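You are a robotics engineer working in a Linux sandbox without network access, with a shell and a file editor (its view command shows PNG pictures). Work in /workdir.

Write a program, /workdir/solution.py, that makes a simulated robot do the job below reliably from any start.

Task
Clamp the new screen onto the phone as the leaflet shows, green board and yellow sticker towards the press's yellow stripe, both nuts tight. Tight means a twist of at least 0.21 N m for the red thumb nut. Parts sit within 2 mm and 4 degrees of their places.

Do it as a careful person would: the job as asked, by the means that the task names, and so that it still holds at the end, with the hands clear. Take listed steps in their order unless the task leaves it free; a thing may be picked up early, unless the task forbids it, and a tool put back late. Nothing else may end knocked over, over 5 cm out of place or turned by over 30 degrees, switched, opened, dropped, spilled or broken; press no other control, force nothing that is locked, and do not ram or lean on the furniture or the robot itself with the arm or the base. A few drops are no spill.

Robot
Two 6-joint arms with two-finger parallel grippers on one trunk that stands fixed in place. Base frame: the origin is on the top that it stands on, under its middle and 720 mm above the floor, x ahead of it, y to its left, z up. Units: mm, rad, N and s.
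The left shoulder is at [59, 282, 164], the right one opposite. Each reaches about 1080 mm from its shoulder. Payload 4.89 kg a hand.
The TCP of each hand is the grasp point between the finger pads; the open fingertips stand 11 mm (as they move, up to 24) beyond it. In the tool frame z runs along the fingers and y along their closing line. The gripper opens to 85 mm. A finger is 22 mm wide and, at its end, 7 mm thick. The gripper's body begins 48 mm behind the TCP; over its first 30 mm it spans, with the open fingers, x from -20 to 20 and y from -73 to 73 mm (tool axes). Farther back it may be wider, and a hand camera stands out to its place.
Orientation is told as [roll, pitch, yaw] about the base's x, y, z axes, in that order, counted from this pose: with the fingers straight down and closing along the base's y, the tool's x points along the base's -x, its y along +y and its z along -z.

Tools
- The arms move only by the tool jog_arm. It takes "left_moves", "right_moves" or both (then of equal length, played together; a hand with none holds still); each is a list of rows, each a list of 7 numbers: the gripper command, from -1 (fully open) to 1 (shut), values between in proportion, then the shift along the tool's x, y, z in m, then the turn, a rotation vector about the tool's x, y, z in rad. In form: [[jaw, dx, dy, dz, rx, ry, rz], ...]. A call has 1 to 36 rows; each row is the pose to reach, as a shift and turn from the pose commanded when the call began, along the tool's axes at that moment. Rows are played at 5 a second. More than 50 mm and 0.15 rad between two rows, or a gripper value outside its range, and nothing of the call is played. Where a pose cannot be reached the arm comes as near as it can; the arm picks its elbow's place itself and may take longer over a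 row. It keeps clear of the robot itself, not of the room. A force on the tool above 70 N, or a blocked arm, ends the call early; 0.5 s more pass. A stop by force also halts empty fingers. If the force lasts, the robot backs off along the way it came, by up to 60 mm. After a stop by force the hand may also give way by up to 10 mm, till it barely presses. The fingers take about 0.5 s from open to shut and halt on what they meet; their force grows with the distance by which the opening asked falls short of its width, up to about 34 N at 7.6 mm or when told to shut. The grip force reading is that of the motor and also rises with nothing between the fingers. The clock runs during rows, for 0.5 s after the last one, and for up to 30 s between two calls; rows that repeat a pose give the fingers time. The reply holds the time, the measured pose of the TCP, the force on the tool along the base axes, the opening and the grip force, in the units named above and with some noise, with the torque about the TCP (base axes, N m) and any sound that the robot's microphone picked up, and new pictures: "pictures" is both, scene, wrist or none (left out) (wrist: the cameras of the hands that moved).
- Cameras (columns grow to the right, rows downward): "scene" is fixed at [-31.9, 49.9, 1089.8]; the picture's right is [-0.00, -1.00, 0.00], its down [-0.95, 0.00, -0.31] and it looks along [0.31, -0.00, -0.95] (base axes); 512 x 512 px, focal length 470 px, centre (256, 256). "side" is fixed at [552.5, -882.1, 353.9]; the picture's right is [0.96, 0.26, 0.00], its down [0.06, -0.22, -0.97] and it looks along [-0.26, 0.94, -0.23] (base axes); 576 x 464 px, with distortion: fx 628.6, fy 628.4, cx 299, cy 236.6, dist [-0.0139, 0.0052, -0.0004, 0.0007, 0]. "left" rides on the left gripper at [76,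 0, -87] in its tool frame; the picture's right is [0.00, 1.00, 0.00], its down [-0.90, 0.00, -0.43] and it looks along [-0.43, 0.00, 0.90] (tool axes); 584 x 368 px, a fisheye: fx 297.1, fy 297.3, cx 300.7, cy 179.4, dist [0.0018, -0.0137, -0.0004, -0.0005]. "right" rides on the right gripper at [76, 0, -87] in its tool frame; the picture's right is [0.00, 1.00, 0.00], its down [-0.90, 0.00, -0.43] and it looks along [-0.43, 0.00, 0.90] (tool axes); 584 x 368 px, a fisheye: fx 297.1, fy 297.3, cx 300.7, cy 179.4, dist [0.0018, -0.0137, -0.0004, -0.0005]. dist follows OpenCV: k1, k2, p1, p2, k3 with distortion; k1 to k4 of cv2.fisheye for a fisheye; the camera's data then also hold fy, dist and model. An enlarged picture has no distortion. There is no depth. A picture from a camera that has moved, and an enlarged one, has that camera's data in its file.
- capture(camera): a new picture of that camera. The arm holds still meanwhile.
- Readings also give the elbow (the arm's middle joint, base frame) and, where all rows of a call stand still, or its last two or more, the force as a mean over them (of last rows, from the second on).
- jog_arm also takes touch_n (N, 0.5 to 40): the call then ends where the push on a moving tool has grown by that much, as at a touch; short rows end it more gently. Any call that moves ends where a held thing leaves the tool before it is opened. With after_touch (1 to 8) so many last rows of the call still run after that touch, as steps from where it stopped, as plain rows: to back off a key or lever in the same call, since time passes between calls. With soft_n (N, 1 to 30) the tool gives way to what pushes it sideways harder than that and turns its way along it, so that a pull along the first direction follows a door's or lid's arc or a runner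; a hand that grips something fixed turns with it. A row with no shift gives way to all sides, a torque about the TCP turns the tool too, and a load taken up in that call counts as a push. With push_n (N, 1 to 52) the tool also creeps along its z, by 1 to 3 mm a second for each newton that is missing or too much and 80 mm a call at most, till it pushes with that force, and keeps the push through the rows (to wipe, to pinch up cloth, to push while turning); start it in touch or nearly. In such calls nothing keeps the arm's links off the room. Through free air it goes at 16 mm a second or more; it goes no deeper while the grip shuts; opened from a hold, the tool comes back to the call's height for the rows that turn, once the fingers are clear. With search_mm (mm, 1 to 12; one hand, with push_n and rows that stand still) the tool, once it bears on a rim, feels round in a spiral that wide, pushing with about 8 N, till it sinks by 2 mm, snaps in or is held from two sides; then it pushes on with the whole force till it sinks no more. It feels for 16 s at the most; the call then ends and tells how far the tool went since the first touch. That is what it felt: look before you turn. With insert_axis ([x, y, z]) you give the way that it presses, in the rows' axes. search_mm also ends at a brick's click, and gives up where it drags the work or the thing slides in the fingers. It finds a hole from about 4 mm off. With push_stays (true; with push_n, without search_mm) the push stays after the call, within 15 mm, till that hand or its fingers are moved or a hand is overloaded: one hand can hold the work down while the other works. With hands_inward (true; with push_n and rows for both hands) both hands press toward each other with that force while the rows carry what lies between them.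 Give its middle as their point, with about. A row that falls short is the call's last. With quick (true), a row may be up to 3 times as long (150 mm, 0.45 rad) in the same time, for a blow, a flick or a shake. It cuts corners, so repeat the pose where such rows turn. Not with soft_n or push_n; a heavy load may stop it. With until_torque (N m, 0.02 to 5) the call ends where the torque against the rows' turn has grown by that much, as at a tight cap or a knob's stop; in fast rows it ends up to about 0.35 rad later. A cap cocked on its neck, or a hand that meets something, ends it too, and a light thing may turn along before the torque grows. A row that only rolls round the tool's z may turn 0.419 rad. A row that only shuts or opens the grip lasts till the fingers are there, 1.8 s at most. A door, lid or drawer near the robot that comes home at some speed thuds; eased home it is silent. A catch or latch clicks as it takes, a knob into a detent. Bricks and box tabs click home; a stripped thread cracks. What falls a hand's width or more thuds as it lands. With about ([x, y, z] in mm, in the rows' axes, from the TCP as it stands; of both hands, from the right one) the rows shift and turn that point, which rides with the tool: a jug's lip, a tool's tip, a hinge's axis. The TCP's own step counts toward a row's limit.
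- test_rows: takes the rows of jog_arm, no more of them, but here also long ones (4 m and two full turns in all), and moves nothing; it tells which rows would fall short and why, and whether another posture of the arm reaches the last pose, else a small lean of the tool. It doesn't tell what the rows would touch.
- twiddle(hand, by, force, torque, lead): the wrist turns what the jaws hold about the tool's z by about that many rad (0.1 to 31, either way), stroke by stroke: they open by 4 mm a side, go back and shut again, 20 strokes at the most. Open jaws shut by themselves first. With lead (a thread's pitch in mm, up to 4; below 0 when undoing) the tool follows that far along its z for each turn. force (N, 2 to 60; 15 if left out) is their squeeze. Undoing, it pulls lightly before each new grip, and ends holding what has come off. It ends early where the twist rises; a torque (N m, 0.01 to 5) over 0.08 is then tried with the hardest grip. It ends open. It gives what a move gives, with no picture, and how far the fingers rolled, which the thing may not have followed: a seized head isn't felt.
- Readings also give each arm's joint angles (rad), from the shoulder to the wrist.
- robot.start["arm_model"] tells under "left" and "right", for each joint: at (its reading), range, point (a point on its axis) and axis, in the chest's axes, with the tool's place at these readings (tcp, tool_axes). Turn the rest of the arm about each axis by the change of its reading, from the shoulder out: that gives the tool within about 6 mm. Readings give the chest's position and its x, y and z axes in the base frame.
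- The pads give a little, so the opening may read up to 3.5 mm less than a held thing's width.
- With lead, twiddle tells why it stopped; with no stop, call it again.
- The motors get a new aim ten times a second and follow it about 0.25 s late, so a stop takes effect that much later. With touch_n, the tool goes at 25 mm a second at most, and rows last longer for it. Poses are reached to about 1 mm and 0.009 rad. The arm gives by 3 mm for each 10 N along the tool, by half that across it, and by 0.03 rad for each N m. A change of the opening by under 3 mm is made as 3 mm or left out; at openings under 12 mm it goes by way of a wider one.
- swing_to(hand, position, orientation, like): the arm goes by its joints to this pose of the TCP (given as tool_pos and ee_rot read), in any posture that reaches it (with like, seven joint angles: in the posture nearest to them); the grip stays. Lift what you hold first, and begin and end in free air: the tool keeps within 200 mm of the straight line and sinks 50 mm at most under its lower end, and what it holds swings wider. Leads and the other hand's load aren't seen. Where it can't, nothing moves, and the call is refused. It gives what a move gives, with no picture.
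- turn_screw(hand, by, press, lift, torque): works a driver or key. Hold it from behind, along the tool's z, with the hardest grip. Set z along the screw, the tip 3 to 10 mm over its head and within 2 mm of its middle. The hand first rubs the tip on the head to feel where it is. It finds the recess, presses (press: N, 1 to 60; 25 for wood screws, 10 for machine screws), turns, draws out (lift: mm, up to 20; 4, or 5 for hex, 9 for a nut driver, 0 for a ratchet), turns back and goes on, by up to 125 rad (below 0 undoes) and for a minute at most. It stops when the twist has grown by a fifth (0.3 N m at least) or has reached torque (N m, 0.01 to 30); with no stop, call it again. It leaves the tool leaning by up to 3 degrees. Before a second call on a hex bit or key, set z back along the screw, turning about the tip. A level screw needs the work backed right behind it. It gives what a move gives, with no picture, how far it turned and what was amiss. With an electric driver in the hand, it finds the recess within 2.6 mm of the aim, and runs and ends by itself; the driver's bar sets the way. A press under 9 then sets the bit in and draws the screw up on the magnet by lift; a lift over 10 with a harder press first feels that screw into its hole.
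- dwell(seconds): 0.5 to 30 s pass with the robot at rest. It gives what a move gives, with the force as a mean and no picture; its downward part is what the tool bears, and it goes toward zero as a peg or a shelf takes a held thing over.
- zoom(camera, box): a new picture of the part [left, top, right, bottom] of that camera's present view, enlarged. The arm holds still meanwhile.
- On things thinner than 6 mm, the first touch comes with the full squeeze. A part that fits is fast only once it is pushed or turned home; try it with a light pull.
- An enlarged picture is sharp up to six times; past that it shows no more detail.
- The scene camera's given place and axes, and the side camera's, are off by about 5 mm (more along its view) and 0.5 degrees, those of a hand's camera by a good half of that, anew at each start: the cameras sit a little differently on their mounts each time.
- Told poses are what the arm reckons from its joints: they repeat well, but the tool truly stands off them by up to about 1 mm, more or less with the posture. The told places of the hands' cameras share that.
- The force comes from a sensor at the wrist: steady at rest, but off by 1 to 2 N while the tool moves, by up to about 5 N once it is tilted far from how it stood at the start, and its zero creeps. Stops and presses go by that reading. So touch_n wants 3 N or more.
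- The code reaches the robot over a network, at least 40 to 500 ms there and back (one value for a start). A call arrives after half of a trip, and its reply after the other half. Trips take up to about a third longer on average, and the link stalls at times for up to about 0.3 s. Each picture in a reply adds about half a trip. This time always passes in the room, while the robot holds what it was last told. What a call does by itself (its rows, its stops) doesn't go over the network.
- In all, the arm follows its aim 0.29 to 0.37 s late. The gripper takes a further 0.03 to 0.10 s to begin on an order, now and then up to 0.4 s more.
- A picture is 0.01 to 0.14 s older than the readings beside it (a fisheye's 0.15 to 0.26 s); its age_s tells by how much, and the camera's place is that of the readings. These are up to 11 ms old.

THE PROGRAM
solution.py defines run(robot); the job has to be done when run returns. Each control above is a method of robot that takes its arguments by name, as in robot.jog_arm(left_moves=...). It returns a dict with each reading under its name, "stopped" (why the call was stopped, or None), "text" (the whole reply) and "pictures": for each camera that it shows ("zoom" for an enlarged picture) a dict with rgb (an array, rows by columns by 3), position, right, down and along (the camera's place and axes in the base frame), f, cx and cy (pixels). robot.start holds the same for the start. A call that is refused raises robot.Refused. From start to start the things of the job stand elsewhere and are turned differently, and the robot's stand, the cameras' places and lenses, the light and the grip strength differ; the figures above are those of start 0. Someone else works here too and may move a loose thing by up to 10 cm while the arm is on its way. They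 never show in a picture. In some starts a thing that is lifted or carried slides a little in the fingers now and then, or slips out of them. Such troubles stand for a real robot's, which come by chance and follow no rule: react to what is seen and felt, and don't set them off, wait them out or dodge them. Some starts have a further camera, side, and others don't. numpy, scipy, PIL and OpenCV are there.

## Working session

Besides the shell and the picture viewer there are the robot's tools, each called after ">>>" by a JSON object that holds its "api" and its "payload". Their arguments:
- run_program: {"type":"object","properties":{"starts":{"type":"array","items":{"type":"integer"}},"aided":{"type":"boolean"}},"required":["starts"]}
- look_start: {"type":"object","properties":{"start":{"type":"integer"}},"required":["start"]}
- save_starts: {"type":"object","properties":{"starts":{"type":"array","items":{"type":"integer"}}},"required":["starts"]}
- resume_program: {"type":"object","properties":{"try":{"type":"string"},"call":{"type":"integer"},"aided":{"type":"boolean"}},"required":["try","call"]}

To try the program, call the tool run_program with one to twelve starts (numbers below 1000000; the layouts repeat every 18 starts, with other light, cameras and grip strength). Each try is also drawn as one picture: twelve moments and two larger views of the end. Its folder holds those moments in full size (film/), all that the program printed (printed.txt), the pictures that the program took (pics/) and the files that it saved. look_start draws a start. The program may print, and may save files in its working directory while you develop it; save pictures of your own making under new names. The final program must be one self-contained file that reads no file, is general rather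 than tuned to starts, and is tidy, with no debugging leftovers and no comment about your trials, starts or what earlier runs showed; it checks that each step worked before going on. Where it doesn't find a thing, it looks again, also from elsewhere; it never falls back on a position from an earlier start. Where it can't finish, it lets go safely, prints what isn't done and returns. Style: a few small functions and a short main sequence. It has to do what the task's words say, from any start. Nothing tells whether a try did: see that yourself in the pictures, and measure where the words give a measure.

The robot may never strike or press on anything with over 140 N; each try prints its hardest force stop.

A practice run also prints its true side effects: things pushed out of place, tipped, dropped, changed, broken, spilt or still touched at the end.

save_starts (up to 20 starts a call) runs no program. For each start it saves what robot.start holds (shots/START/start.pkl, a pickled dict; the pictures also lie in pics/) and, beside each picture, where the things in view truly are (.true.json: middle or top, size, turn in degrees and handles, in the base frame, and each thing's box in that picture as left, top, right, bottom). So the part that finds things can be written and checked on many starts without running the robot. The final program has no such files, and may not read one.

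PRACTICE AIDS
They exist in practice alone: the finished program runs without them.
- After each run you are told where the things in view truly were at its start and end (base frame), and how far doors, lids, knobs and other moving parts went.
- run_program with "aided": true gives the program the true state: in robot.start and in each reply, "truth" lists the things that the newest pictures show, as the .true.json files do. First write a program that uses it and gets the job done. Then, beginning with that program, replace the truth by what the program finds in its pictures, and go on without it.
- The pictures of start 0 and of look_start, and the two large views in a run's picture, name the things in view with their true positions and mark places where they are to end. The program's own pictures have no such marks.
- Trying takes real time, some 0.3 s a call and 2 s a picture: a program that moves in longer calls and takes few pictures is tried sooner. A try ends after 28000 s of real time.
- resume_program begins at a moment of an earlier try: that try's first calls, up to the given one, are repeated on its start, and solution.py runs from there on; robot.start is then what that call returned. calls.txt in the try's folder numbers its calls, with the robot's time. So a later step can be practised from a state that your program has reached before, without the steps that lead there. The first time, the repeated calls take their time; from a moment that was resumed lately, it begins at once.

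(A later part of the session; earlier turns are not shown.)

>>> {"api": "run_program", "payload": {"starts": [77,85,78,60,88,89,90,91,92,93,94,95]}}

```text
start 77: the program ran to its end; ended at 1100 s after 561 calls; force stops 0; side effects: none; picture: runs/072_start77/film.png
truly, at the start (base frame, mm): red press pad middle [101.0, 166.0, 3.0], turned -79.0 degrees; white phone body middle [276.0, 273.0, 4.0], turned 94.0 degrees; new phone screen middle [465.0, 82.0, 10.0], turned -89.0 degrees; blue press pad middle [96.0, -140.0, 3.0], turned 51.0 degrees; gold pressure bar middle [382.0, 198.0, 5.0], turned -87.0 degrees; white collar middle [437.0, -107.0, 5.0], turned -117.0 degrees; white collar middle [325.0, -216.0, 5.0], turned -153.0 degrees; red thumb nut middle [361.0, -59.0, 8.0], turned 80.0 degrees; red thumb nut middle [368.0, 52.0, 8.0], turned 159.0 degrees; screen press leaflet middle [614.0, -3.0, 133.0], turned -92.0 degrees; black thumb nut middle [423.0, -280.0, 8.0], turned -90.0 degrees; small white monitor middle [505.0, -385.0, 43.0], turned -90.0 degrees; black thumb nut middle [365.0, -280.0, 8.0], turned -90.0 degrees; short orange spacer middle [430.0, -357.0, 10.0], turned -90.0 degrees; monitor rest middle [505.0, -385.0, 9.0], turned -90.0 degrees; gold board clamp middle [305.0, -280.0, 4.0], turned -90.0 degrees
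truly, at the end (base frame, mm): red press pad middle [271.0, 60.0, 19.0], turned -90.0 degrees; white phone body middle [271.0, 60.0, 26.0], turned -90.0 degrees; new phone screen middle [271.0, 60.0, 30.0], turned -90.0 degrees; blue press pad middle [271.0, 60.0, 35.0], turned 90.0 degrees; gold pressure bar middle [271.0, 60.0, 43.0], turned -90.0 degrees; white collar middle [271.0, 146.0, 52.0], turned -57.0 degrees; white collar middle [271.0, -25.0, 52.0], turned 70.0 degrees; red thumb nut middle [271.0, -26.0, 64.0], turned 158.0 degrees; red thumb nut middle [271.0, 146.0, 64.0], turned -68.0 degrees
Mishap: the right arm stopped in row 7 (right hand): the held thing left the tool; the commanded pose is now the measured one.
Mishap: the blue pad is not in the fingers.
Done: the screen is clamped and both nuts are tight.

start 85: the program ran to its end; ended at 1256 s after 588 calls; force stops 0; side effects: none; picture: runs/072_start85/film.png
truly, at the start (base frame, mm): red press pad middle [153.0, 288.0, 3.0], turned 43.0 degrees; white phone body middle [331.0, 277.0, 4.0], turned 158.0 degrees; new phone screen middle [462.0, 60.0, 10.0], turned -90.0 degrees; blue press pad middle [148.0, -138.0, 3.0], turned 149.0 degrees; gold pressure bar middle [373.0, 10.0, 5.0], turned -97.0 degrees; white collar middle [544.0, -181.0, 5.0], turned -20.0 degrees; white collar middle [121.0, 66.0, 5.0], turned -35.0 degrees; red thumb nut middle [301.0, -142.0, 8.0], turned 93.0 degrees; red thumb nut middle [342.0, -210.0, 8.0], turned -129.0 degrees; small white monitor middle [505.0, -385.0, 43.0], turned -90.0 degrees; screen press leaflet middle [617.0, 68.0, 133.0], turned -94.0 degrees; monitor rest middle [505.0, -385.0, 9.0], turned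 -90.0 degrees; black thumb nut middle [423.0, -280.0, 8.0], turned -90.0 degrees; short orange spacer middle [430.0, -357.0, 10.0], turned -90.0 degrees; long black spacer middle [430.0, -425.0, 28.0], turned -90.0 degrees; black thumb nut middle [365.0, -280.0, 8.0], turned -90.0 degrees
truly, at the end (base frame, mm): red press pad middle [271.0, 60.0, 19.0], turned -90.0 degrees; white phone body middle [271.0, 60.0, 26.0], turned -90.0 degrees; new phone screen middle [271.0, 60.0, 30.0], turned -90.0 degrees; blue press pad middle [271.0, 60.0, 35.0], turned 90.0 degrees; gold pressure bar middle [271.0, 60.0, 43.0], turned -90.0 degrees; white collar middle [270.0, -26.0, 52.0], turned 158.0 degrees; white collar middle [271.0, 146.0, 52.0], turned -65.0 degrees; red thumb nut middle [271.0, 146.0, 64.0], turned -103.0 degrees; red thumb nut middle [270.0, -26.0, 64.0], turned -63.0 degrees
Mishap: the phone body is not in the fingers.
Mishap: the right arm stopped in row 20 (right hand): the held thing left the tool; the commanded pose is now the measured one.
Mishap: the fingers met something beside the collar.
Done: the screen is clamped and both nuts are tight.

start 78: the program ran to its end; ended at 1033 s after 546 calls; force stops 0; side effects: none; picture: runs/072_start78/film.png
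truly, at the start (base frame, mm): red press pad middle [174.0, 305.0, 3.0], turned 120.0 degrees; white phone body middle [94.0, -58.0, 4.0], turned 84.0 degrees; new phone screen middle [358.0, -91.0, 10.0], turned -95.0 degrees; blue press pad middle [161.0, -192.0, 3.0], turned 22.0 degrees; gold pressure bar middle [350.0, 218.0, 5.0], turned -152.0 degrees; white collar middle [144.0, 138.0, 5.0], turned 122.0 degrees; white collar middle [25.0, -199.0, 5.0], turned -74.0 degrees; red thumb nut middle [279.0, -145.0, 8.0], turned -124.0 degrees; red thumb nut middle [429.0, -20.0, 8.0], turned -16.0 degrees; screen press leaflet middle [571.0, -28.0, 133.0], turned -91.0 degrees; screen rest middle [358.0, -91.0, 4.0], turned -95.0 degrees; black thumb nut middle [373.0, -330.0, 8.0], turned -90.0 degrees; small white monitor middle [455.0, -435.0, 43.0], turned -90.0 degrees; black thumb nut middle [315.0, -330.0, 8.0], turned -90.0 degrees; monitor rest middle [455.0, -435.0, 9.0], turned -90.0 degrees; short orange spacer middle [380.0, -407.0, 10.0], turned -90.0 degrees
truly, at the end (base frame, mm): red press pad middle [221.0, 10.0, 19.0], turned 90.0 degrees; white phone body middle [221.0, 10.0, 26.0], turned -89.0 degrees; new phone screen middle [220.0, 10.0, 30.0], turned -89.0 degrees; blue press pad middle [221.0, 10.0, 35.0], turned 90.0 degrees; gold pressure bar middle [220.0, 10.0, 43.0], turned 91.0 degrees; white collar middle [220.0, 96.0, 52.0], turned -72.0 degrees; white collar middle [221.0, -76.0, 52.0], turned 165.0 degrees; red thumb nut middle [221.0, -76.0, 64.0], turned 80.0 degrees; red thumb nut middle [220.0, 96.0, 64.0], turned 40.0 degrees
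Mishap: the red pad needs a better grip.
Done: the screen is clamped and both nuts are tight.

start 60: the program ran to its end; ended at 1529 s after 695 calls; force stops 0; side effects: none; picture: runs/072_start60/film.png
truly, at the start (base frame, mm): red press pad middle [174.0, 305.0, 3.0], turned 120.0 degrees; white phone body middle [94.0, -58.0, 4.0], turned 84.0 degrees; new phone screen middle [358.0, -91.0, 10.0], turned -95.0 degrees; blue press pad middle [161.0, -192.0, 3.0], turned 22.0 degrees; gold pressure bar middle [350.0, 218.0, 5.0], turned -152.0 degrees; white collar middle [144.0, 138.0, 5.0], turned 122.0 degrees; white collar middle [25.0, -199.0, 5.0], turned -74.0 degrees; red thumb nut middle [279.0, -145.0, 8.0], turned -124.0 degrees; red thumb nut middle [429.0, -20.0, 8.0], turned -16.0 degrees; screen press leaflet middle [571.0, -28.0, 133.0], turned -91.0 degrees; black thumb nut middle [373.0, -330.0, 8.0], turned -90.0 degrees; small white monitor middle [455.0, -435.0, 43.0], turned -90.0 degrees; black thumb nut middle [315.0, -330.0, 8.0], turned -90.0 degrees; monitor rest middle [455.0, -435.0, 9.0], turned -90.0 degrees; short orange spacer middle [380.0, -407.0, 10.0], turned -90.0 degrees; screen press middle [222.0, 10.0, 37.0], turned -90.0 degrees
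truly, at the end (base frame, mm): red press pad middle [219.0, 10.0, 19.0], turned 90.0 degrees; white phone body middle [219.0, 11.0, 26.0], turned -90.0 degrees; new phone screen middle [219.0, 11.0, 30.0], turned -90.0 degrees; blue press pad middle [219.0, 10.0, 35.0], turned 90.0 degrees; gold pressure bar middle [219.0, 10.0, 43.0], turned 90.0 degrees; white collar middle [219.0, 96.0, 52.0], turned -60.0 degrees; white collar middle [219.0, -76.0, 52.0], turned 152.0 degrees; red thumb nut middle [219.0, -75.0, 64.0], turned 60.0 degrees; red thumb nut middle [219.0, 97.0, 64.0], turned 29.0 degrees
Mishap: the red pad needs a better grip.
Mishap: the right arm stopped in row 4 (right hand): the held thing left the tool; the commanded pose is now the measured one.
Mishap: the blue pad is not in the fingers.
Mishap: the fingers missed the blue pad.
Mishap: the fingers missed the blue pad.
Mishap: the fingers met something beside the blue pad.
Done: the screen is clamped and both nuts are tight.

start 88: the program ran to its end; ended at 1300 s after 593 calls; force stops 0; side effects: none; picture: runs/072_start88/film.png
truly, at the start (base frame, mm): red press pad middle [195.0, 366.0, 3.0], turned -21.0 degrees; white phone body middle [476.0, 389.0, 4.0], turned 89.0 degrees; new phone screen middle [477.0, 107.0, 10.0], turned -91.0 degrees; blue press pad middle [148.0, -52.0, 3.0], turned -103.0 degrees; gold pressure bar middle [384.0, 70.0, 5.0], turned 89.0 degrees; white collar middle [390.0, -70.0, 5.0], turned -86.0 degrees; white collar middle [347.0, -98.0, 5.0], turned 61.0 degrees; red thumb nut middle [119.0, 148.0, 8.0], turned -147.0 degrees; red thumb nut middle [281.0, -141.0, 8.0], turned 108.0 degrees; black thumb nut middle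 [423.0, -230.0, 8.0], turned -90.0 degrees; small white monitor middle [505.0, -335.0, 43.0], turned -90.0 degrees; black thumb nut middle [365.0, -230.0, 8.0], turned -90.0 degrees; short orange spacer middle [430.0, -307.0, 10.0], turned -90.0 degrees; monitor rest middle [505.0, -335.0, 9.0], turned -90.0 degrees; screen press leaflet middle [620.0, 142.0, 133.0], turned -90.0 degrees; long black spacer middle [430.0, -375.0, 28.0], turned -90.0 degrees
truly, at the end (base frame, mm): red press pad middle [271.0, 109.0, 19.0], turned 90.0 degrees; white phone body middle [271.0, 110.0, 26.0], turned -90.0 degrees; new phone screen middle [271.0, 110.0, 30.0], turned -90.0 degrees; blue press pad middle [271.0, 109.0, 35.0], turned -90.0 degrees; gold pressure bar middle [271.0, 110.0, 43.0], turned 90.0 degrees; white collar middle [271.0, 24.0, 52.0], turned 32.0 degrees; white collar middle [271.0, 195.0, 52.0], turned 118.0 degrees; red thumb nut middle [271.0, 24.0, 64.0], turned -149.0 degrees; red thumb nut middle [271.0, 196.0, 64.0], turned -93.0 degrees
Mishap: the red pad needs a better grip.
Done: the screen is clamped and both nuts are tight.

start 89: the program ran to its end; ended at 1359 s after 609 calls; force stops 0; side effects: none; picture: runs/072_start89/film.png
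truly, at the start (base frame, mm): red press pad middle [81.0, 165.0, 3.0], turned 88.0 degrees; white phone body middle [320.0, 259.0, 4.0], turned -171.0 degrees; new phone screen middle [454.0, 82.0, 10.0], turned -88.0 degrees; blue press pad middle [218.0, -153.0, 3.0], turned 0.0 degrees; gold pressure bar middle [373.0, -37.0, 5.0], turned -95.0 degrees; white collar middle [176.0, -234.0, 5.0], turned 42.0 degrees; white collar middle [124.0, 43.0, 5.0], turned -21.0 degrees; red thumb nut middle [467.0, -206.0, 8.0], turned -51.0 degrees; red thumb nut middle [369.0, -200.0, 8.0], turned 36.0 degrees; small white monitor middle [505.0, -385.0, 43.0], turned -90.0 degrees; black thumb nut middle [423.0, -280.0, 8.0], turned -90.0 degrees; screen press leaflet middle [623.0, -11.0, 133.0], turned -91.0 degrees; short orange spacer middle [430.0, -357.0, 10.0], turned -90.0 degrees; black thumb nut middle [365.0, -280.0, 8.0], turned -90.0 degrees; monitor rest middle [505.0, -385.0, 9.0], turned -90.0 degrees; long black spacer middle [430.0, -425.0, 28.0], turned -90.0 degrees
truly, at the end (base frame, mm): red press pad middle [270.0, 59.0, 19.0], turned 90.0 degrees; white phone body middle [270.0, 59.0, 26.0], turned -90.0 degrees; new phone screen middle [271.0, 59.0, 30.0], turned -91.0 degrees; blue press pad middle [271.0, 59.0, 35.0], turned 89.0 degrees; gold pressure bar middle [270.0, 60.0, 43.0], turned -91.0 degrees; white collar middle [271.0, 145.0, 52.0], turned -110.0 degrees; white collar middle [270.0, -26.0, 52.0], turned -172.0 degrees; red thumb nut middle [271.0, 145.0, 64.0], turned -3.0 degrees; red thumb nut middle [270.0, -27.0, 64.0], turned 129.0 degrees
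Mishap: the phone body is not in the fingers.
Mishap: the left arm stopped in row 23 (left hand): the held thing left the tool; the commanded pose is now the measured one.
Mishap: the pressure bar is not in the fingers.
Done: the screen is clamped and both nuts are tight.

start 90: the program ran to its end; ended at 1149 s after 534 calls; force stops 0; side effects: none; picture: runs/072_start90/film.png
truly, at the start (base frame, mm): red press pad middle [136.0, 119.0, 3.0], turned 15.0 degrees; white phone body middle [415.0, 293.0, 4.0], turned -160.0 degrees; new phone screen middle [474.0, 66.0, 10.0], turned -89.0 degrees; blue press pad middle [303.0, -157.0, 3.0], turned -74.0 degrees; gold pressure bar middle [382.0, 63.0, 5.0], turned -84.0 degrees; white collar middle [388.0, -180.0, 5.0], turned 31.0 degrees; white collar middle [173.0, -42.0, 5.0], turned 117.0 degrees; red thumb nut middle [521.0, -155.0, 8.0], turned 83.0 degrees; red thumb nut middle [386.0, -127.0, 8.0], turned -69.0 degrees; screen press leaflet middle [627.0, 135.0, 133.0], turned -91.0 degrees; small white monitor middle [505.0, -385.0, 43.0], turned -90.0 degrees; black thumb nut middle [423.0, -280.0, 8.0], turned -90.0 degrees; short orange spacer middle [430.0, -357.0, 10.0], turned -90.0 degrees; black thumb nut middle [365.0, -280.0, 8.0], turned -90.0 degrees; monitor rest middle [505.0, -385.0, 9.0], turned -90.0 degrees; long black spacer middle [430.0, -425.0, 28.0], turned -90.0 degrees
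truly, at the end (base frame, mm): red press pad middle [271.0, 59.0, 19.0], turned 90.0 degrees; white phone body middle [271.0, 59.0, 26.0], turned -90.0 degrees; new phone screen middle [271.0, 59.0, 30.0], turned -90.0 degrees; blue press pad middle [271.0, 59.0, 35.0], turned -90.0 degrees; gold pressure bar middle [271.0, 60.0, 43.0], turned -91.0 degrees; white collar middle [270.0, -26.0, 52.0], turned -106.0 degrees; white collar middle [271.0, 145.0, 52.0], turned 112.0 degrees; red thumb nut middle [271.0, 145.0, 64.0], turned 175.0 degrees; red thumb nut middle [270.0, -27.0, 64.0], turned -6.0 degrees
Mishap: the red pad is not in the fingers.
Done: the screen is clamped and both nuts are tight.

start 91: the program ran to its end; ended at 1416 s after 789 calls; force stops 0; side effects: none; picture: runs/072_start91/film.png
truly, at the start (base frame, mm): red press pad middle [92.0, 172.0, 3.0], turned 124.0 degrees; white phone body middle [307.0, 189.0, 4.0], turned -171.0 degrees; new phone screen middle [418.0, 16.0, 10.0], turned -93.0 degrees; blue press pad middle [98.0, -126.0, 3.0], turned -66.0 degrees; gold pressure bar middle [327.0, 9.0, 5.0], turned -93.0 degrees; white collar middle [340.0, -131.0, 5.0], turned 58.0 degrees; white collar middle [403.0, -218.0, 5.0], turned -81.0 degrees; red thumb nut middle [185.0, -174.0, 8.0], turned -113.0 degrees; red thumb nut middle [285.0, -177.0, 8.0], turned -58.0 degrees; screen press leaflet middle [574.0, 10.0, 133.0], turned -90.0 degrees; small white monitor middle [455.0, -435.0, 43.0], turned -90.0 degrees; black thumb nut middle [373.0, -330.0, 8.0], turned -90.0 degrees; monitor rest middle [455.0, -435.0, 9.0], turned -90.0 degrees; short orange spacer middle [380.0, -407.0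, 10.0], turned -90.0 degrees; black thumb nut middle [315.0, -330.0, 8.0], turned -90.0 degrees; long black spacer middle [380.0, -475.0, 28.0], turned -90.0 degrees
truly, at the end (base frame, mm): red press pad middle [216.0, 15.0, 19.0], turned 93.0 degrees; white phone body middle [216.0, 15.0, 26.0], turned -87.0 degrees; new phone screen middle [216.0, 15.0, 30.0], turned -87.0 degrees; blue press pad middle [215.0, 15.0, 36.0], turned -87.0 degrees; gold pressure bar middle [215.0, 16.0, 46.0], turned -88.0 degrees; white collar middle [219.0, -70.0, 58.0], turned -55.0 degrees; white collar middle [211.0, 102.0, 52.0], turned -130.0 degrees; red thumb nut middle [212.0, 102.0, 64.0], turned -135.0 degrees; red thumb nut middle [219.0, -70.0, 70.0], turned 121.0 degrees
Mishap: the fingers missed the collar.
Mishap: the thumb nut is not in the fingers.
Stopped: the nuts did not get tight. Not done: tighten the nuts.

start 92: the program ran to its end; ended at 3206 s after 1168 calls; force stops 0; side effects: none; picture: runs/072_start92/film.png
truly, at the start (base frame, mm): red press pad middle [42.0, 244.0, 3.0], turned 162.0 degrees; white phone body middle [326.0, 254.0, 4.0], turned -165.0 degrees; new phone screen middle [420.0, -31.0, 10.0], turned -99.0 degrees; blue press pad middle [97.0, -158.0, 3.0], turned 73.0 degrees; gold pressure bar middle [323.0, 35.0, 5.0], turned -95.0 degrees; white collar middle [354.0, -225.0, 5.0], turned 172.0 degrees; white collar middle [109.0, 74.0, 5.0], turned 108.0 degrees; red thumb nut middle [321.0, -159.0, 8.0], turned -93.0 degrees; red thumb nut middle [417.0, -247.0, 8.0], turned -122.0 degrees; screen press leaflet middle [582.0, -81.0, 133.0], turned -89.0 degrees; small white monitor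 middle [455.0, -435.0, 43.0], turned -90.0 degrees; black thumb nut middle [373.0, -330.0, 8.0], turned -90.0 degrees; monitor rest middle [455.0, -435.0, 9.0], turned -90.0 degrees; short orange spacer middle [380.0, -407.0, 10.0], turned -90.0 degrees; black thumb nut middle [315.0, -330.0, 8.0], turned -90.0 degrees; long black spacer middle [380.0, -475.0, 28.0], turned -90.0 degrees
truly, at the end (base frame, mm): red press pad middle [13.0, 314.0, 3.0], turned 168.0 degrees; white phone body middle [326.0, 254.0, 4.0], turned -165.0 degrees; new phone screen middle [420.0, -31.0, 10.0], turned -99.0 degrees; blue press pad middle [97.0, -158.0, 3.0], turned 73.0 degrees; gold pressure bar middle [323.0, 35.0, 5.0], turned -95.0 degrees; white collar middle [354.0, -225.0, 5.0], turned 172.0 degrees; white collar middle [109.0, 74.0, 5.0], turned 108.0 degrees; red thumb nut middle [321.0, -159.0, 8.0], turned -93.0 degrees; red thumb nut middle [417.0, -247.0, 8.0], turned -122.0 degrees
Mishap: the red pad was not found.
Mishap: the red pad was not found.
Mishap: the red pad was not found.
Mishap: the red pad was not found.
Mishap: the red pad was not found.
Mishap: the red pad was not found.
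Mishap: the red pad was not found.
Mishap: the red pad was not found.
Stopped: the red pad could not be fitted. Not done: fit the red pad, fit the phone body, fit the screen, fit the blue pad, fit the pressure bar, fit the collar, fit the collar, fit the thumb nut, fit the thumb nut, tighten the nuts.

start 93: the program ran to its end; ended at 1192 s after 547 calls; force stops 0; side effects: none; picture: runs/072_start93/film.png
truly, at the start (base frame, mm): red press pad middle [274.0, 212.0, 3.0], turned 95.0 degrees; white phone body middle [435.0, 291.0, 4.0], turned 143.0 degrees; new phone screen middle [466.0, -11.0, 10.0], turned -93.0 degrees; blue press pad middle [283.0, -194.0, 3.0], turned -83.0 degrees; gold pressure bar middle [368.0, -21.0, 5.0], turned -93.0 degrees; white collar middle [492.0, -148.0, 5.0], turned -131.0 degrees; white collar middle [410.0, -265.0, 5.0], turned 163.0 degrees; red thumb nut middle [412.0, -194.0, 8.0], turned -14.0 degrees; red thumb nut middle [35.0, -89.0, 8.0], turned 58.0 degrees; screen press leaflet middle [623.0, 48.0, 133.0], turned -89.0 degrees; small white monitor middle [505.0, -435.0, 43.0], turned -90.0 degrees; monitor rest middle [505.0, -435.0, 9.0], turned -90.0 degrees; black thumb nut middle [423.0, -330.0, 8.0], turned -90.0 degrees; short orange spacer middle [430.0, -407.0, 10.0], turned -90.0 degrees; long black spacer middle [430.0, -475.0, 28.0], turned -90.0 degrees; black thumb nut middle [365.0, -330.0, 8.0], turned -90.0 degrees
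truly, at the end (base frame, mm): red press pad middle [271.0, 10.0, 19.0], turned 90.0 degrees; white phone body middle [271.0, 10.0, 26.0], turned -90.0 degrees; new phone screen middle [271.0, 10.0, 30.0], turned -90.0 degrees; blue press pad middle [271.0, 10.0, 35.0], turned -90.0 degrees; gold pressure bar middle [271.0, 10.0, 43.0], turned -90.0 degrees; white collar middle [271.0, -76.0, 52.0], turned 110.0 degrees; white collar middle [271.0, 96.0, 52.0], turned -113.0 degrees; red thumb nut middle [271.0, 96.0, 64.0], turned 142.0 degrees; red thumb nut middle [271.0, -76.0, 64.0], turned 110.0 degrees
Mishap: the fingers met something beside the thumb nut.
Done: the screen is clamped and both nuts are tight.

start 94: the program ran to its end; ended at 1421 s after 638 calls; force stops 0; side effects: none; picture: runs/072_start94/film.png
truly, at the start (base frame, mm): red press pad middle [76.0, 137.0, 3.0], turned -51.0 degrees; white phone body middle [367.0, 285.0, 4.0], turned -67.0 degrees; new phone screen middle [423.0, -19.0, 10.0], turned -89.0 degrees; blue press pad middle [107.0, -113.0, 3.0], turned -86.0 degrees; gold pressure bar middle [342.0, 161.0, 5.0], turned 178.0 degrees; white collar middle [371.0, 92.0, 5.0], turned 42.0 degrees; white collar middle [319.0, 73.0, 5.0], turned 157.0 degrees; red thumb nut middle [414.0, -214.0, 8.0], turned 76.0 degrees; red thumb nut middle [353.0, -158.0, 8.0], turned 17.0 degrees; screen press leaflet middle [575.0, -16.0, 133.0], turned -93.0 degrees; small white monitor middle [455.0, -435.0, 43.0], turned -90.0 degrees; black thumb nut middle [373.0, -330.0, 8.0], turned -90.0 degrees; monitor rest middle [455.0, -435.0, 9.0], turned -90.0 degrees; short orange spacer middle [380.0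, -407.0, 10.0], turned -90.0 degrees; black thumb nut middle [315.0, -330.0, 8.0], turned -90.0 degrees; long black spacer middle [380.0, -475.0, 28.0], turned -90.0 degrees
truly, at the end (base frame, mm): red press pad middle [221.0, 10.0, 19.0], turned -90.0 degrees; white phone body middle [222.0, 10.0, 26.0], turned -90.0 degrees; new phone screen middle [222.0, 10.0, 30.0], turned -90.0 degrees; blue press pad middle [221.0, 10.0, 35.0], turned -90.0 degrees; gold pressure bar middle [221.0, 9.0, 43.0], turned 90.0 degrees; white collar middle [221.0, 95.0, 52.0], turned -78.0 degrees; white collar middle [221.0, -75.0, 52.0], turned 53.0 degrees; red thumb nut middle [221.0, -76.0, 64.0], turned 162.0 degrees; red thumb nut middle [221.0, 96.0, 64.0], turned 178.0 degrees
Mishap: the collar did not go into its place.
Done: the screen is clamped and both nuts are tight.

start 95: the program ran to its end; ended at 994 s after 497 calls; force stops 0; side effects: none; picture: runs/072_start95/film.png
truly, at the start (base frame, mm): red press pad middle [101.0, 166.0, 3.0], turned -79.0 degrees; white phone body middle [276.0, 273.0, 4.0], turned 94.0 degrees; new phone screen middle [465.0, 82.0, 10.0], turned -89.0 degrees; blue press pad middle [96.0, -140.0, 3.0], turned 51.0 degrees; gold pressure bar middle [382.0, 198.0, 5.0], turned -87.0 degrees; white collar middle [437.0, -107.0, 5.0], turned -117.0 degrees; white collar middle [325.0, -216.0, 5.0], turned -153.0 degrees; red thumb nut middle [361.0, -59.0, 8.0], turned 80.0 degrees; red thumb nut middle [368.0, 52.0, 8.0], turned 159.0 degrees; screen press leaflet middle [614.0, -3.0, 133.0], turned -92.0 degrees; black thumb nut middle [423.0, -280.0, 8.0], turned -90.0 degrees; small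 white monitor middle [505.0, -385.0, 43.0], turned -90.0 degrees; black thumb nut middle [365.0, -280.0, 8.0], turned -90.0 degrees; short orange spacer middle [430.0, -357.0, 10.0], turned -90.0 degrees; monitor rest middle [505.0, -385.0, 9.0], turned -90.0 degrees; gold board clamp middle [305.0, -280.0, 4.0], turned -90.0 degrees
truly, at the end (base frame, mm): red press pad middle [271.0, 59.0, 19.0], turned -90.0 degrees; white phone body middle [271.0, 60.0, 26.0], turned -90.0 degrees; new phone screen middle [271.0, 59.0, 30.0], turned -90.0 degrees; blue press pad middle [271.0, 59.0, 35.0], turned 90.0 degrees; gold pressure bar middle [271.0, 60.0, 43.0], turned -90.0 degrees; white collar middle [271.0, -26.0, 52.0], turned 121.0 degrees; white collar middle [271.0, 146.0, 52.0], turned -68.0 degrees; red thumb nut middle [270.0, 146.0, 64.0], turned -107.0 degrees; red thumb nut middle [271.0, -26.0, 64.0], turned -170.0 degrees
Done: the screen is clamped and both nuts are tight.
```

```bash
cd /workdir && ls runs/072_start91 | head -30; grep -v "^  both" runs/072_start91/log.txt | awk '/===== blue pad/{p=1} p' | cut -c1-170 | head -120
```

```text
calls.txt
film
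film.png
log.txt
pics
printed.txt
solution.py
state_0.pkl
state_1.pkl
state_2.pkl
state_3.pkl
state_4.pkl
state_5.pkl
state_6.pkl
state_7.pkl
state_8.pkl
state_9.pkl
===== blue pad 345.8
saved 3 at call 137
  sighting [98.00 -124.00 0.00 | 0.00 0.00 115.00] 0.93
  plan right 3 0
  hover right [('[98.64 -126.64 0.62 | -0.25 0.02 113.55]', 0.99), ('[98.64 -126.64 0.62 | -0.25 0.02 113.55]', 0.99), ('[98.64 -126.65 0.62 | -0.25 0.02 113.55]', 0.99)]
  low [98.17 -126.10 0.48 | -0.18 0.12 113.60] 1.0
  grip [0.42 -0.55 -21.02 | 0.04 -0.29 0.21] 55.9 24.3 [0.4 0.3 0.6]
  in hand [0.03 0.38 -20.96 | 0.04 -0.28 0.21] 1.0 55.9 
  press [-0.45 0.03 -0.47 | -0.07 -0.05 -0.23] 0.79
  in hand [-0.11 0.41 -21.02 | 0.05 -0.40 0.23] 0.95 55.9 
  in hand [0.44 0.39 -21.69 | 0.04 -0.50 0.21] 0.85 55.9 
  press [-0.07 0.01 0.22 | -0.03 0.01 0.11] 0.84
  in hand [0.42 0.38 -21.47 | 0.04 -0.61 0.21] 0.87 55.9 
  down True [-0.17 0.04 -0.19 | -0.05 -0.16 0.17] [-0.1 -0.2  1. ] [ 0.12 -0.01  0.01]
  press [0.06 -0.10 0.06 | -0.01 -0.00 0.17] 0.91
  seated [-0.01 -0.25 0.56 | -0.12 0.49 0.16] 0.99
===== pressure bar 428.8
saved 4 at call 171
  sighting [326.00 10.00 0.00 | 0.00 0.00 90.00] 0.87
  plan right 1 0
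  hover right [('[327.49 8.54 0.04 | 0.08 -0.24 87.30]', 0.91), ('[327.49 8.54 0.04 | 0.09 -0.24 87.30]', 0.9), ('[327.49 8.54 0.05 | 0.09 -0.24 87.30]', 0.9)]
  low [327.04 8.55 -0.35 | -0.02 -0.26 87.29] 1.0
  grip [-0.10 -0.39 -23.55 | -0.14 0.14 -0.08] 50.0 22.3 [0.6 0.4 0.5]
  in hand [-0.17 0.34 -23.36 | -0.17 0.23 -0.10] 0.88 50.0 
  press [-0.13 0.21 -0.61 | -0.08 -0.03 -0.06] 0.83
  in hand [0.95 0.38 -23.64 | -0.18 0.49 -0.06] 0.84 50.0 
  in hand [-0.10 0.37 -23.68 | -0.18 0.17 -0.06] 0.86 50.0 
  in hand [-0.06 0.38 -23.51 | -0.18 0.32 -0.05] 0.73 50.0 
  down True [0.04 -0.23 -0.21 | -0.01 0.03 0.01] [-0.1 -0.1 -0.3] [ 0.11 -0.02 -0.01]
  press [0.09 -0.31 0.05 | -0.03 -0.00 0.01] 0.74
  seated [-0.11 -0.33 -0.16 | -0.02 -0.22 -0.02] 0.91
===== collar 467.6
saved 5 at call 198
  sighting [402.00 -220.00 0.00 | 0.00 0.00 0.00] 0.99
  plan right 1 0
  hover right [('[403.15 -218.55 -0.16 | -0.30 0.20 -6.16]', 0.58), ('[403.15 -218.55 -0.16 | -0.30 0.20 -6.16]', 0.58), ('[339.33 -131.58 0.51 | -0.01 0.07 -0.36]', 0.27
  low [402.85 -218.51 0.25 | -0.32 0.26 1.98] 0.98
  grip [-0.23 0.65 -25.96 | -0.09 -0.24 -45.03] 12.9 0.0 [0.  0.1 0.5]
Mishap: the fingers missed the collar.
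  TROUBLE the fingers missed the collar None
  press [-0.25 0.09 0.02 | -0.02 0.01 0.01] 0.93
  seated [0.91 0.33 3.78 | -0.02 0.59 -0.00] 0.31
  press [0.03 -0.08 0.32 | -0.03 -0.01 0.05] 0.92
  seated [-0.09 0.10 1.19 | 0.08 0.06 0.00] 0.48
  press [0.03 -0.11 -0.07 | -0.02 0.01 0.02] 0.93
  seated [0.97 0.81 1.17 | 0.11 0.27 0.00] 0.27
  sighting [352.00 -234.00 0.00 | 0.00 0.00 0.00] 0.98
  plan right 2 0
  hover right [('[352.30 -231.14 0.02 | 0.25 0.20 26.84]', 0.64), ('[352.43 -231.24 -0.15 | 0.18 -0.03 13.78]', 0.61), ('[352.42 -231.29 -0.17 | 0.17 -0.12 10.74]', 0.58)
  low [352.68 -231.92 0.14 | 0.06 0.08 0.21] 0.98
  grip [-0.07 -0.12 -26.16 | 0.18 -0.04 -134.82] 21.5 21.1 [0.1 0.  0.8]
  in hand [0.27 0.28 -26.45 | -0.18 -0.14 0.00] 0.86 21.5 
  press [0.14 0.43 -0.00 | -0.00 -0.00 -0.08] 0.9
  in hand [0.44 0.35 -26.57 | -0.23 -0.74 0.00] 0.83 21.5 
  in hand [0.51 0.31 -26.63 | -0.27 -0.79 0.00] 0.84 21.5 
  press [-0.26 -0.39 0.15 | -0.03 0.00 0.09] 0.94
  in hand [0.37 0.28 -26.59 | -0.26 -0.27 0.00] 0.8 21.5 
  down True [0.26 -0.18 -0.54 | 0.05 0.41 0.08] [0.  1.2 1.9] [-0.05  0.08  0.01]
  press [-0.06 -0.28 0.20 | -0.02 0.01 0.02] 0.93
  seated [-0.37 -0.48 0.50 | -0.53 -0.84 0.01] 0.76
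===== collar 556.1
saved 6 at call 253
  sighting [338.00 -134.00 0.00 | 0.00 0.00 0.00] 0.92
  plan right 1 0
  hover right [('[340.04 -130.76 -0.20 | -0.29 0.16 5.02]', 0.56), ('[339.95 -130.93 -0.04 | -0.25 0.02 -1.40]', 0.52)]
  low [339.66 -131.12 -0.02 | -0.34 0.11 -2.18] 1.0
  grip [0.14 -0.08 -26.82 | 0.11 -0.26 -59.99] 21.8 20.3 [0.1 0.2 0.4]
  in hand [0.06 0.32 -26.82 | -0.20 -0.28 0.00] 0.79 21.8 
  press [0.11 0.56 0.10 | -0.01 0.02 0.03] 0.92
  in hand [0.57 0.22 -27.51 | -0.24 -1.72 0.01] 0.9 21.8 
  in hand [0.61 0.26 -27.54 | -0.29 -1.93 0.01] 0.95 21.8 
  press [-0.11 -0.47 -0.22 | 0.00 -0.03 -0.16] 0.92
  KEY 275 jog_arm stopped in row 21 (right hand) the force on the tool changed by as much as was asked; the commanded pose now lies on the row's line, as far along as the
  in hand [0.58 0.26 -27.75 | -0.28 -1.28 0.00] 0.8 21.8 
  down False [-0.08 0.54 -0.18 | 0.47 0.58 0.01] [ 0.1 -0.5  0.9] [0.05 0.   0.02]
  press [-0.28 -0.71 -0.20 | -0.01 -0.03 -0.16] 0.93
  seated [-0.59 -0.05 0.32 | -0.25 -0.54 0.00] 0.82
===== thumb nut 597.2
saved 7 at call 281
  sighting [186.00 -174.00 0.00 | 0.00 0.00 0.00] 0.84
  plan left 0 0
  hover left [('[184.70 -174.44 0.00 | -0.22 -0.20 -4.17]', 0.87), ('[184.69 -174.41 -0.28 | 0.03 -0.05 -3.57]', 0.83), ('[184.70 -174.41 -0.28 | 0.03 -0.03 -3.94]', 0.8)
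  low [184.51 -174.26 0.35 | -0.13 -0.24 2.82] 0.99
  grip [-0.10 -0.23 -27.15 | 0.15 0.10 60.10] 29.6 21.4 [ 0.4 -0.4  0.7]
  in hand [0.06 -0.16 -27.52 | -0.13 -0.04 0.00] 0.78 29.6 
  press [0.43 0.96 0.03 | -0.00 -0.01 0.17] 0.91
  in hand [0.47 -0.20 -28.02 | -0.25 -0.36 0.00] 0.73 29.6 multi
  in hand [0.59 -0.26 -28.19 | -0.34 -0.40 0.00] 0.71 29.6 
  press [0.05 -0.53 0.14 | -0.02 -0.02 -0.05] 0.94
  KEY 311 jog_arm stopped in row 10 (left hand) the force on the tool changed by as much as was asked; the commanded pose now lies on the row's line, as far along as the 
  in hand [0.70 -0.29 -28.17 | -0.37 -1.51 0.01] 0.79 29.6 
  down False [0.77 0.33 6.76 | 0.05 -0.98 -0.08] [0.  0.5 0. ] [-0.03  0.06  0.02]
  press [0.27 -0.71 0.17 | -0.01 -0.02 0.15] 0.93
  seated [-0.08 0.06 7.63 | 0.11 -0.53 -0.00] 0.86
  press [-0.14 0.41 0.10 | -0.01 -0.02 -0.03] 0.93
  seated [-0.15 -0.03 7.62 | 0.06 -0.31 -0.00] 0.85
  nut left [0.19 -0.08 0.48 | 0.01 0.00 -0.02] 0.86 64.5
  stroke True 5.5 [0.4 0.3 0. ] [-0.06  0.08  0.01] []
  nut left [-0.08 -0.18 0.28 | 0.01 0.00 -0.02] 0.84 63.41
  stroke True 5.5 [ 0.8 -0.1  0.2] [0.08 0.11 0.01] []
  nut left [-0.28 0.13 0.38 | 0.00 -0.00 -0.00] 0.83 62.31
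  stroke True 5.5 [ 0.2 -0.2 -0.2] [0.   0.08 0.02] []
  nut left [-0.03 -0.02 0.10 | -0.00 -0.01 -0.00] 0.83 61.22
  stroke True 5.5 [-1.1  0.6  2.6] [-0.03  0.09  0.03] []
  nut left [0.15 0.04 -0.03 | 0.01 0.00 0.01] 0.79 60.13
  stroke True 5.5 [-1.9  3.9  0.3] [-0.01  0.02  0.03] []
  nut left [-0.16 0.03 0.21 | 0.01 0.00 0.00] 0.83 59.03
  stroke True 5.5 [-5.2  2.2  2.6] [0.15 0.18 0.03] []
  nut left [-0.06 0.27 0.33 | 0.00 0.00 -0.01] 0.8 57.94
  stroke True 3.93 [-1.4  6.2  0.8] [0.25 0.06 0.04] []
  nut left [-0.36 -0.16 0.07 | -0.00 0.00 -0.01] 0.79 57.16
===== thumb nut 776.0
saved 8 at call 368
  sighting [286.00 -178.00 0.00 | 0.00 0.00 0.00] 0.83
  plan right 0 0
  hover right [('[285.50 -177.09 -0.35 | 0.10 0.24 3.75]', 0.71), ('[285.67 -177.14 0.05 | 0.08 -0.02 -16.65]', 0.68), ('[285.65 -177.12 -0.26 | -0.04 0.18 -7.31]', 0.68)
  low [285.14 -176.54 0.36 | 0.17 0.09 2.43] 0.91
  grip [-0.36 -0.41 -27.24 | -0.36 0.07 -15.07] 28.9 26.0 [-0.1 -0.1  0.4]
  in hand [-0.92 0.53 -26.78 | -0.31 0.79 -0.00] 0.63 28.9 multi
  STOP 389 jog_arm stopped in row 5 (right hand): the held thing left the tool; the commanded pose is now the measured one
```

```bash
cd /workdir && cut -c1-170 runs/072_start92/log.txt | head -60
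```

```text
  spot press [('[230.82 7.78 -3.13 | -0.12 -0.14 89.82]', 0.4), ('[635.01 58.25 7.47 | -0.21 -1.27 167.16]', 0.13), ('[643.53 -282.02 1.61 | 8.82 -0.47 -176.47]', 0.16), 
cal left [223.12 10.76 -0.00 | -0.04 -0.06 90.03] 0.77 [-77.95 0.42 89.08 | 154.42 -0.04 89.98]
cal left [221.98 9.72 -0.00 | -0.11 -0.04 90.06] 0.81 [-76.78 1.27 88.97 | 154.42 -0.09 89.99]
cal left [222.02 9.75 0.00 | -0.12 -0.01 90.12] 0.81 [-76.88 1.20 88.97 | 154.39 -0.09 90.03]
cal left [221.94 9.85 -0.00 | -0.10 0.01 89.90] 0.82 [-76.81 1.29 89.06 | 154.46 -0.12 89.84]
  spot press [('[216.33 7.28 3.14 | 0.11 -0.09 90.40]', 0.93), ('[645.37 -269.75 5.07 | 1.34 -0.40 -178.25]', 0.13), ('[617.94 64.14 20.66 | -1.42 -4.92 166.81]', 0.23), 
cal right [219.72 11.60 0.00 | 0.00 0.05 90.39] 0.87 [-75.40 -0.37 82.98 | 154.51 0.04 90.08]
cal right [220.88 9.16 0.00 | -0.00 0.11 90.39] 0.85 [-73.10 0.47 82.99 | 154.48 -0.05 90.09]
cal right [221.05 9.45 -0.00 | 0.02 0.04 89.91] 0.85 [-73.05 1.23 83.16 | 154.58 -0.09 89.61]
cal right [221.07 9.38 0.00 | 0.00 0.05 89.90] 0.83 [-72.99 1.34 83.18 | 154.59 -0.06 89.59]
===== red pad 150.6
saved 0 at call 44
  sighting [44.00 244.00 0.00 | 0.00 0.00 160.00] 0.88
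  plan right 3 0
  hover right [('[40.88 243.60 0.47 | -0.09 0.02 161.56]', 0.99), ('[40.89 243.60 0.47 | -0.09 0.03 161.56]', 0.99), ('[40.88 243.60 0.47 | -0.09 0.02 161.56]', 0.99)]
  low [40.88 243.60 0.47 | -0.09 0.02 161.56] 0.0
  plan right 1 0
  hover right [('[12.18 314.72 -0.91 | 0.75 -0.13 167.58]', 0.74), ('[12.18 314.71 -0.89 | 0.77 -0.11 167.57]', 0.74)]
  sighting [16.00 314.00 0.00 | 0.00 0.00 170.00] 0.81
  sighting [46.00 306.00 0.00 | 0.00 0.00 160.00] 0.41
  sighting [300.00 -468.00 0.00 | 0.00 0.00 85.00] 0.34
  plan left 12 30
  hover left []
Mishap: the red pad was not found.
  TROUBLE the red pad was not found None
  sighting [16.00 314.00 0.00 | 0.00 0.00 165.00] 0.8
  sighting [302.00 -468.00 0.00 | 0.00 0.00 85.00] 0.34
  plan left 12 30
  hover left []
  sighting [68.00 302.00 0.00 | 0.00 0.00 145.00] 0.27
  KEY 318 jog_arm left hand out of reach, approached as far as the arm can row 2 (row 2: joint 3 at its end (1 is at the shoulder); short by 28.0 mm and 0.0 rad)
  plan right 55 -48
  hover right [('[11.43 314.19 -0.36 | 0.39 0.51 167.50]', 0.87), ('[11.37 314.22 -0.45 | 0.27 0.48 167.50]', 0.87), ('[11.54 314.13 -0.17 | 0.81 0.60 167.48]', 0.87)]
  sighting [58.00 306.00 0.00 | 0.00 0.00 170.00] 0.45
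Mishap: the red pad was not found.
  TROUBLE the red pad was not found None
  sighting [16.00 314.00 0.00 | 0.00 0.00 170.00] 0.79
  sighting [290.00 -468.00 0.00 | 0.00 0.00 90.00] 0.34
  plan left 56 15
  hover left []
Mishap: the red pad was not found.
  TROUBLE the red pad was not found None
  sighting [16.00 314.00 0.00 | 0.00 0.00 170.00] 0.8
  sighting [48.00 304.00 0.00 | 0.00 0.00 160.00] 0.41
  sighting [294.00 -468.00 0.00 | 0.00 0.00 90.00] 0.34
  plan left 37 30
  hover left []
Mishap: the red pad was not found.
  TROUBLE the red pad was not found None
  sighting [16.00 314.00 0.00 | 0.00 0.00 170.00] 0.8
  sighting [290.00 -468.00 0.00 | 0.00 0.00 90.00] 0.34
  plan left 69 30
  hover left []
  sighting [66.00 302.00 0.00 | 0.00 0.00 145.00] 0.28
  KEY 703 jog_arm left hand out of reach, approached as far as the arm can row 2 (row 2: joint 3 at its end (1 is at the shoulder); short by 11.0 mm and 0.0 rad)
  plan right 71 -48
  hover right [('[11.49 314.11 -0.10 | 0.94 0.60 167.45]', 0.88), ('[11.39 314.17 -0.26 | 0.32 0.61 167.46]', 0.88), ('[11.39 314.17 -0.27 | 0.33 0.61 167.46]', 0.88)]
  sighting [56.00 306.00 0.00 | 0.00 0.00 170.00] 0.45
Mishap: the red pad was not found.
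  TROUBLE the red pad was not found None
```

```bash
cd /workdir && grep -v "^  both" runs/072_start91/log.txt | awk '/STOP 389/{p=1} p' | cut -c1-170 | head -100; grep "^  both" runs/072_start91/log.txt | cut -c1-200 | head -6
```

```text
  STOP 389 jog_arm stopped in row 5 (right hand): the held thing left the tool; the commanded pose is now the measured one
  KEY 389 jog_arm stopped in row 5 (right hand) the held thing left the tool; the commanded pose is now the measured one
  press [-0.21 0.08 0.11 | -0.01 0.02 0.18] 0.9
Mishap: the thumb nut is not in the fingers.
  TROUBLE the thumb nut is not in the fingers None
  press [-0.04 0.03 -0.04 | -0.01 -0.02 -0.17] 0.92
  seated [0.00 0.00 0.00 | 0.00 0.00 0.00] 0.0
  press [0.20 -0.18 -0.02 | -0.02 -0.01 -0.02] 0.9
  seated [0.00 0.00 0.00 | 0.00 0.00 0.00] 0.0
  press [-0.26 -0.07 -0.52 | 0.02 -0.01 0.12] 0.91
  seated [0.00 0.00 0.00 | 0.00 0.00 0.00] 0.0
  sighting [238.00 -156.00 0.00 | 0.00 0.00 0.00] 0.79
  plan right 2 0
  hover right [('[241.92 -156.10 -0.09 | -0.33 -9.93 -13.39]', 0.83), ('[241.71 -156.05 -0.03 | -0.46 -8.62 -11.43]', 0.8), ('[239.30 -155.00 -4.20 | -0.19 -0.26 3.08]', 
  plan right 2 0
  hover right [('[240.22 -155.51 -0.27 | 0.09 -0.03 10.64]', 0.75), ('[241.72 -155.93 -0.41 | -0.36 -10.19 -13.40]', 0.75), ('[239.54 -155.01 -3.48 | -0.17 -0.01 0.69]', 
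  plan right 2 0
  hover right [('[241.77 -155.77 -0.54 | -0.04 -10.19 -13.89]', 0.79), ('[241.71 -155.74 -0.18 | -0.21 -9.21 -8.81]', 0.77), ('[241.60 -155.59 -0.16 | -0.08 -8.41 -5.43]'
  plan right 2 0
  hover right [('[241.55 -155.70 -0.84 | -0.58 -10.31 -11.16]', 0.84), ('[241.54 -155.71 -0.86 | -0.40 -10.34 -12.13]', 0.79), ('[240.06 -155.40 -0.16 | -0.10 -0.10 -13.6
  low [241.80 -156.57 -1.00 | -4.09 -9.64 6.54] 0.77
  grip [0.16 -0.11 -27.24 | 0.09 0.07 -150.08] 30.0 20.0 [-0.1  0.5  0.9]
  in hand [1.92 -0.16 -29.46 | 0.00 7.99 0.00] 0.68 30.0 multi
  press [0.01 0.63 0.13 | -0.01 0.02 0.10] 0.9
  in hand [2.23 -0.06 -29.77 | 0.05 7.65 0.00] 0.7 30.0 
  in hand [2.20 -0.05 -29.81 | 0.14 7.91 0.00] 0.73 30.0 multi
  press [0.11 -0.62 -0.20 | -0.01 -0.03 -0.20] 0.9
  KEY 445 jog_arm stopped in row 8 (right hand) the force on the tool changed by as much as was asked; the commanded pose now lies on the row's line, as far along as the 
  in hand [2.86 0.00 -30.48 | 0.21 6.83 -0.00] 0.73 30.0 
  down False [0.27 0.27 11.62 | -0.02 -0.88 -0.08] [-1.1 -0.7 -0.4] [0.06 0.05 0.  ]
  press [0.10 -0.32 -0.10 | -0.01 -0.02 -0.10] 0.91
  seated [0.17 0.35 8.42 | -0.59 -11.40 0.12] 0.8
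  press [0.06 -0.15 -0.04 | -0.00 -0.02 -0.07] 0.92
  seated [-0.38 0.32 7.86 | -0.09 -1.65 0.00] 0.71
  nut right [0.08 1.37 -0.08 | -0.01 0.01 0.01] 0.51 64.5
  stroke True 5.5 [-2.2 -0.3  1.4] [0.03 0.11 0.  ] []
  nut right [-0.04 -1.49 -10.16 | 0.01 -0.02 0.02] 0.57 63.41
saved 9 at call 466
  nut left [-1.11 0.80 -0.02 | -0.01 -0.02 -0.01] 0.66 57.0
  nut right [0.23 -0.26 -4.11 | 0.01 -0.01 0.01] 0.59 57.0
  nut left [-2.37 0.77 -0.50 | -0.01 -0.02 0.01] 0.56 57.0
  nut right [0.31 0.43 0.38 | -0.01 0.02 0.01] 0.63 57.0
  nut left [0.28 1.13 -0.74 | -0.01 -0.01 0.01] 0.6 57.0
  nut right [0.58 -0.21 2.01 | -0.02 0.03 -0.01] 0.62 57.0
  nut left [-0.12 -0.04 -0.37 | -0.01 -0.01 0.02] 0.56 57.0
  nut right [0.15 0.19 1.47 | -0.02 0.02 -0.00] 0.63 57.0
  nut left [-0.52 -0.65 -0.34 | -0.00 -0.02 0.03] 0.55 57.0
  nut right [0.22 -0.16 1.14 | -0.01 0.02 0.00] 0.62 57.0
  nut left [-0.19 -0.60 -0.24 | -0.00 -0.01 0.01] 0.56 57.0
  nut right [1.07 0.65 0.82 | -0.01 0.03 0.01] 0.69 57.0
  nut left [-0.38 0.29 -0.60 | -0.01 -0.02 0.01] 0.59 57.0
  nut right [0.25 0.60 1.25 | -0.01 0.03 -0.00] 0.63 57.0
  nut left [-0.47 0.39 -0.65 | -0.01 -0.01 0.01] 0.56 57.0
  nut right [0.34 0.25 0.77 | -0.02 0.02 -0.01] 0.62 57.0
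Stopped: the nuts did not get tight. Not done: tighten the nuts.
  both + False 2.8 -1/30.0 2/30.0 2/30.0 2/30.0 2/30.0 2/30.0 2/30.0 3/30.0 2/30.0 2/30.0 4/30.0 3/30.0 2/30.0 1/30.0 -1/30.0 -1~/30.0 0/30.0 -2/30.0 -1/30.0 -6/30.0 -6/30.0 -4/30.0 3/30.0 -4/30.0 -6/
  both - False 2.8 -2 1 2 3 -1 2 1 -1 0 0 1 1 1 0 -2 -3 0 -1~ -1 -2 0 0 -1 -1 -2 0 0 -1~ [] []
  both + True 1.32 -3/30.0 -8/30.0 1/30.0 -10/30.0 -1/30.0 -6/30.0 0/29.6 -10/29.6 18~/30.0 19/30.0 15/30.0 -3~/30.0 4/29.6 -4/28.9 -6/28.1 46/28.1 42/28.1 36/28.1 37/28.1 34/28.1 32/28.1 33/28.1 33/2
  both - False 2.8 1/30.0 0/30.0 1/30.0 0/30.0 1/30.0 0~/30.0 1/30.0 -1~/30.0 1/30.0 -1/30.0 1/30.0 -1/30.0 1/30.0 0/30.0 1~/30.0 -1/30.0 2/30.0 1/30.0 4/30.0 3/30.0 1/30.0 1/30.0 -1/30.0 3/30.0 1/30.
  both + True 0.52 1/30.0 30/30.0 26/30.0 13/29.6 9/29.2 -7/28.5 19 77/28.1 70/28.1 70/28.1 60/28.1 54/28.1 50/28.1 51/28.1 28/28.1 25~/28.1 27/28.1 30/28.1 34/28.1 31/28.1 30/28.1 32/28.1 27/28.1 33/
  both - False 2.8 0/28.5 2/28.1 3/28.1 1/28.1 0/28.1 1/28.1 0/28.1 2/28.1 2/28.1 3/28.1 3/28.1 2/28.1 -1/28.1 2/28.1 1/28.1 2/28.1 2/28.1 0/28.1 1/28.1 -1/28.1 2/28.1 0/28.1 1/28.1 2/28.1 0/28.1 2/28
```

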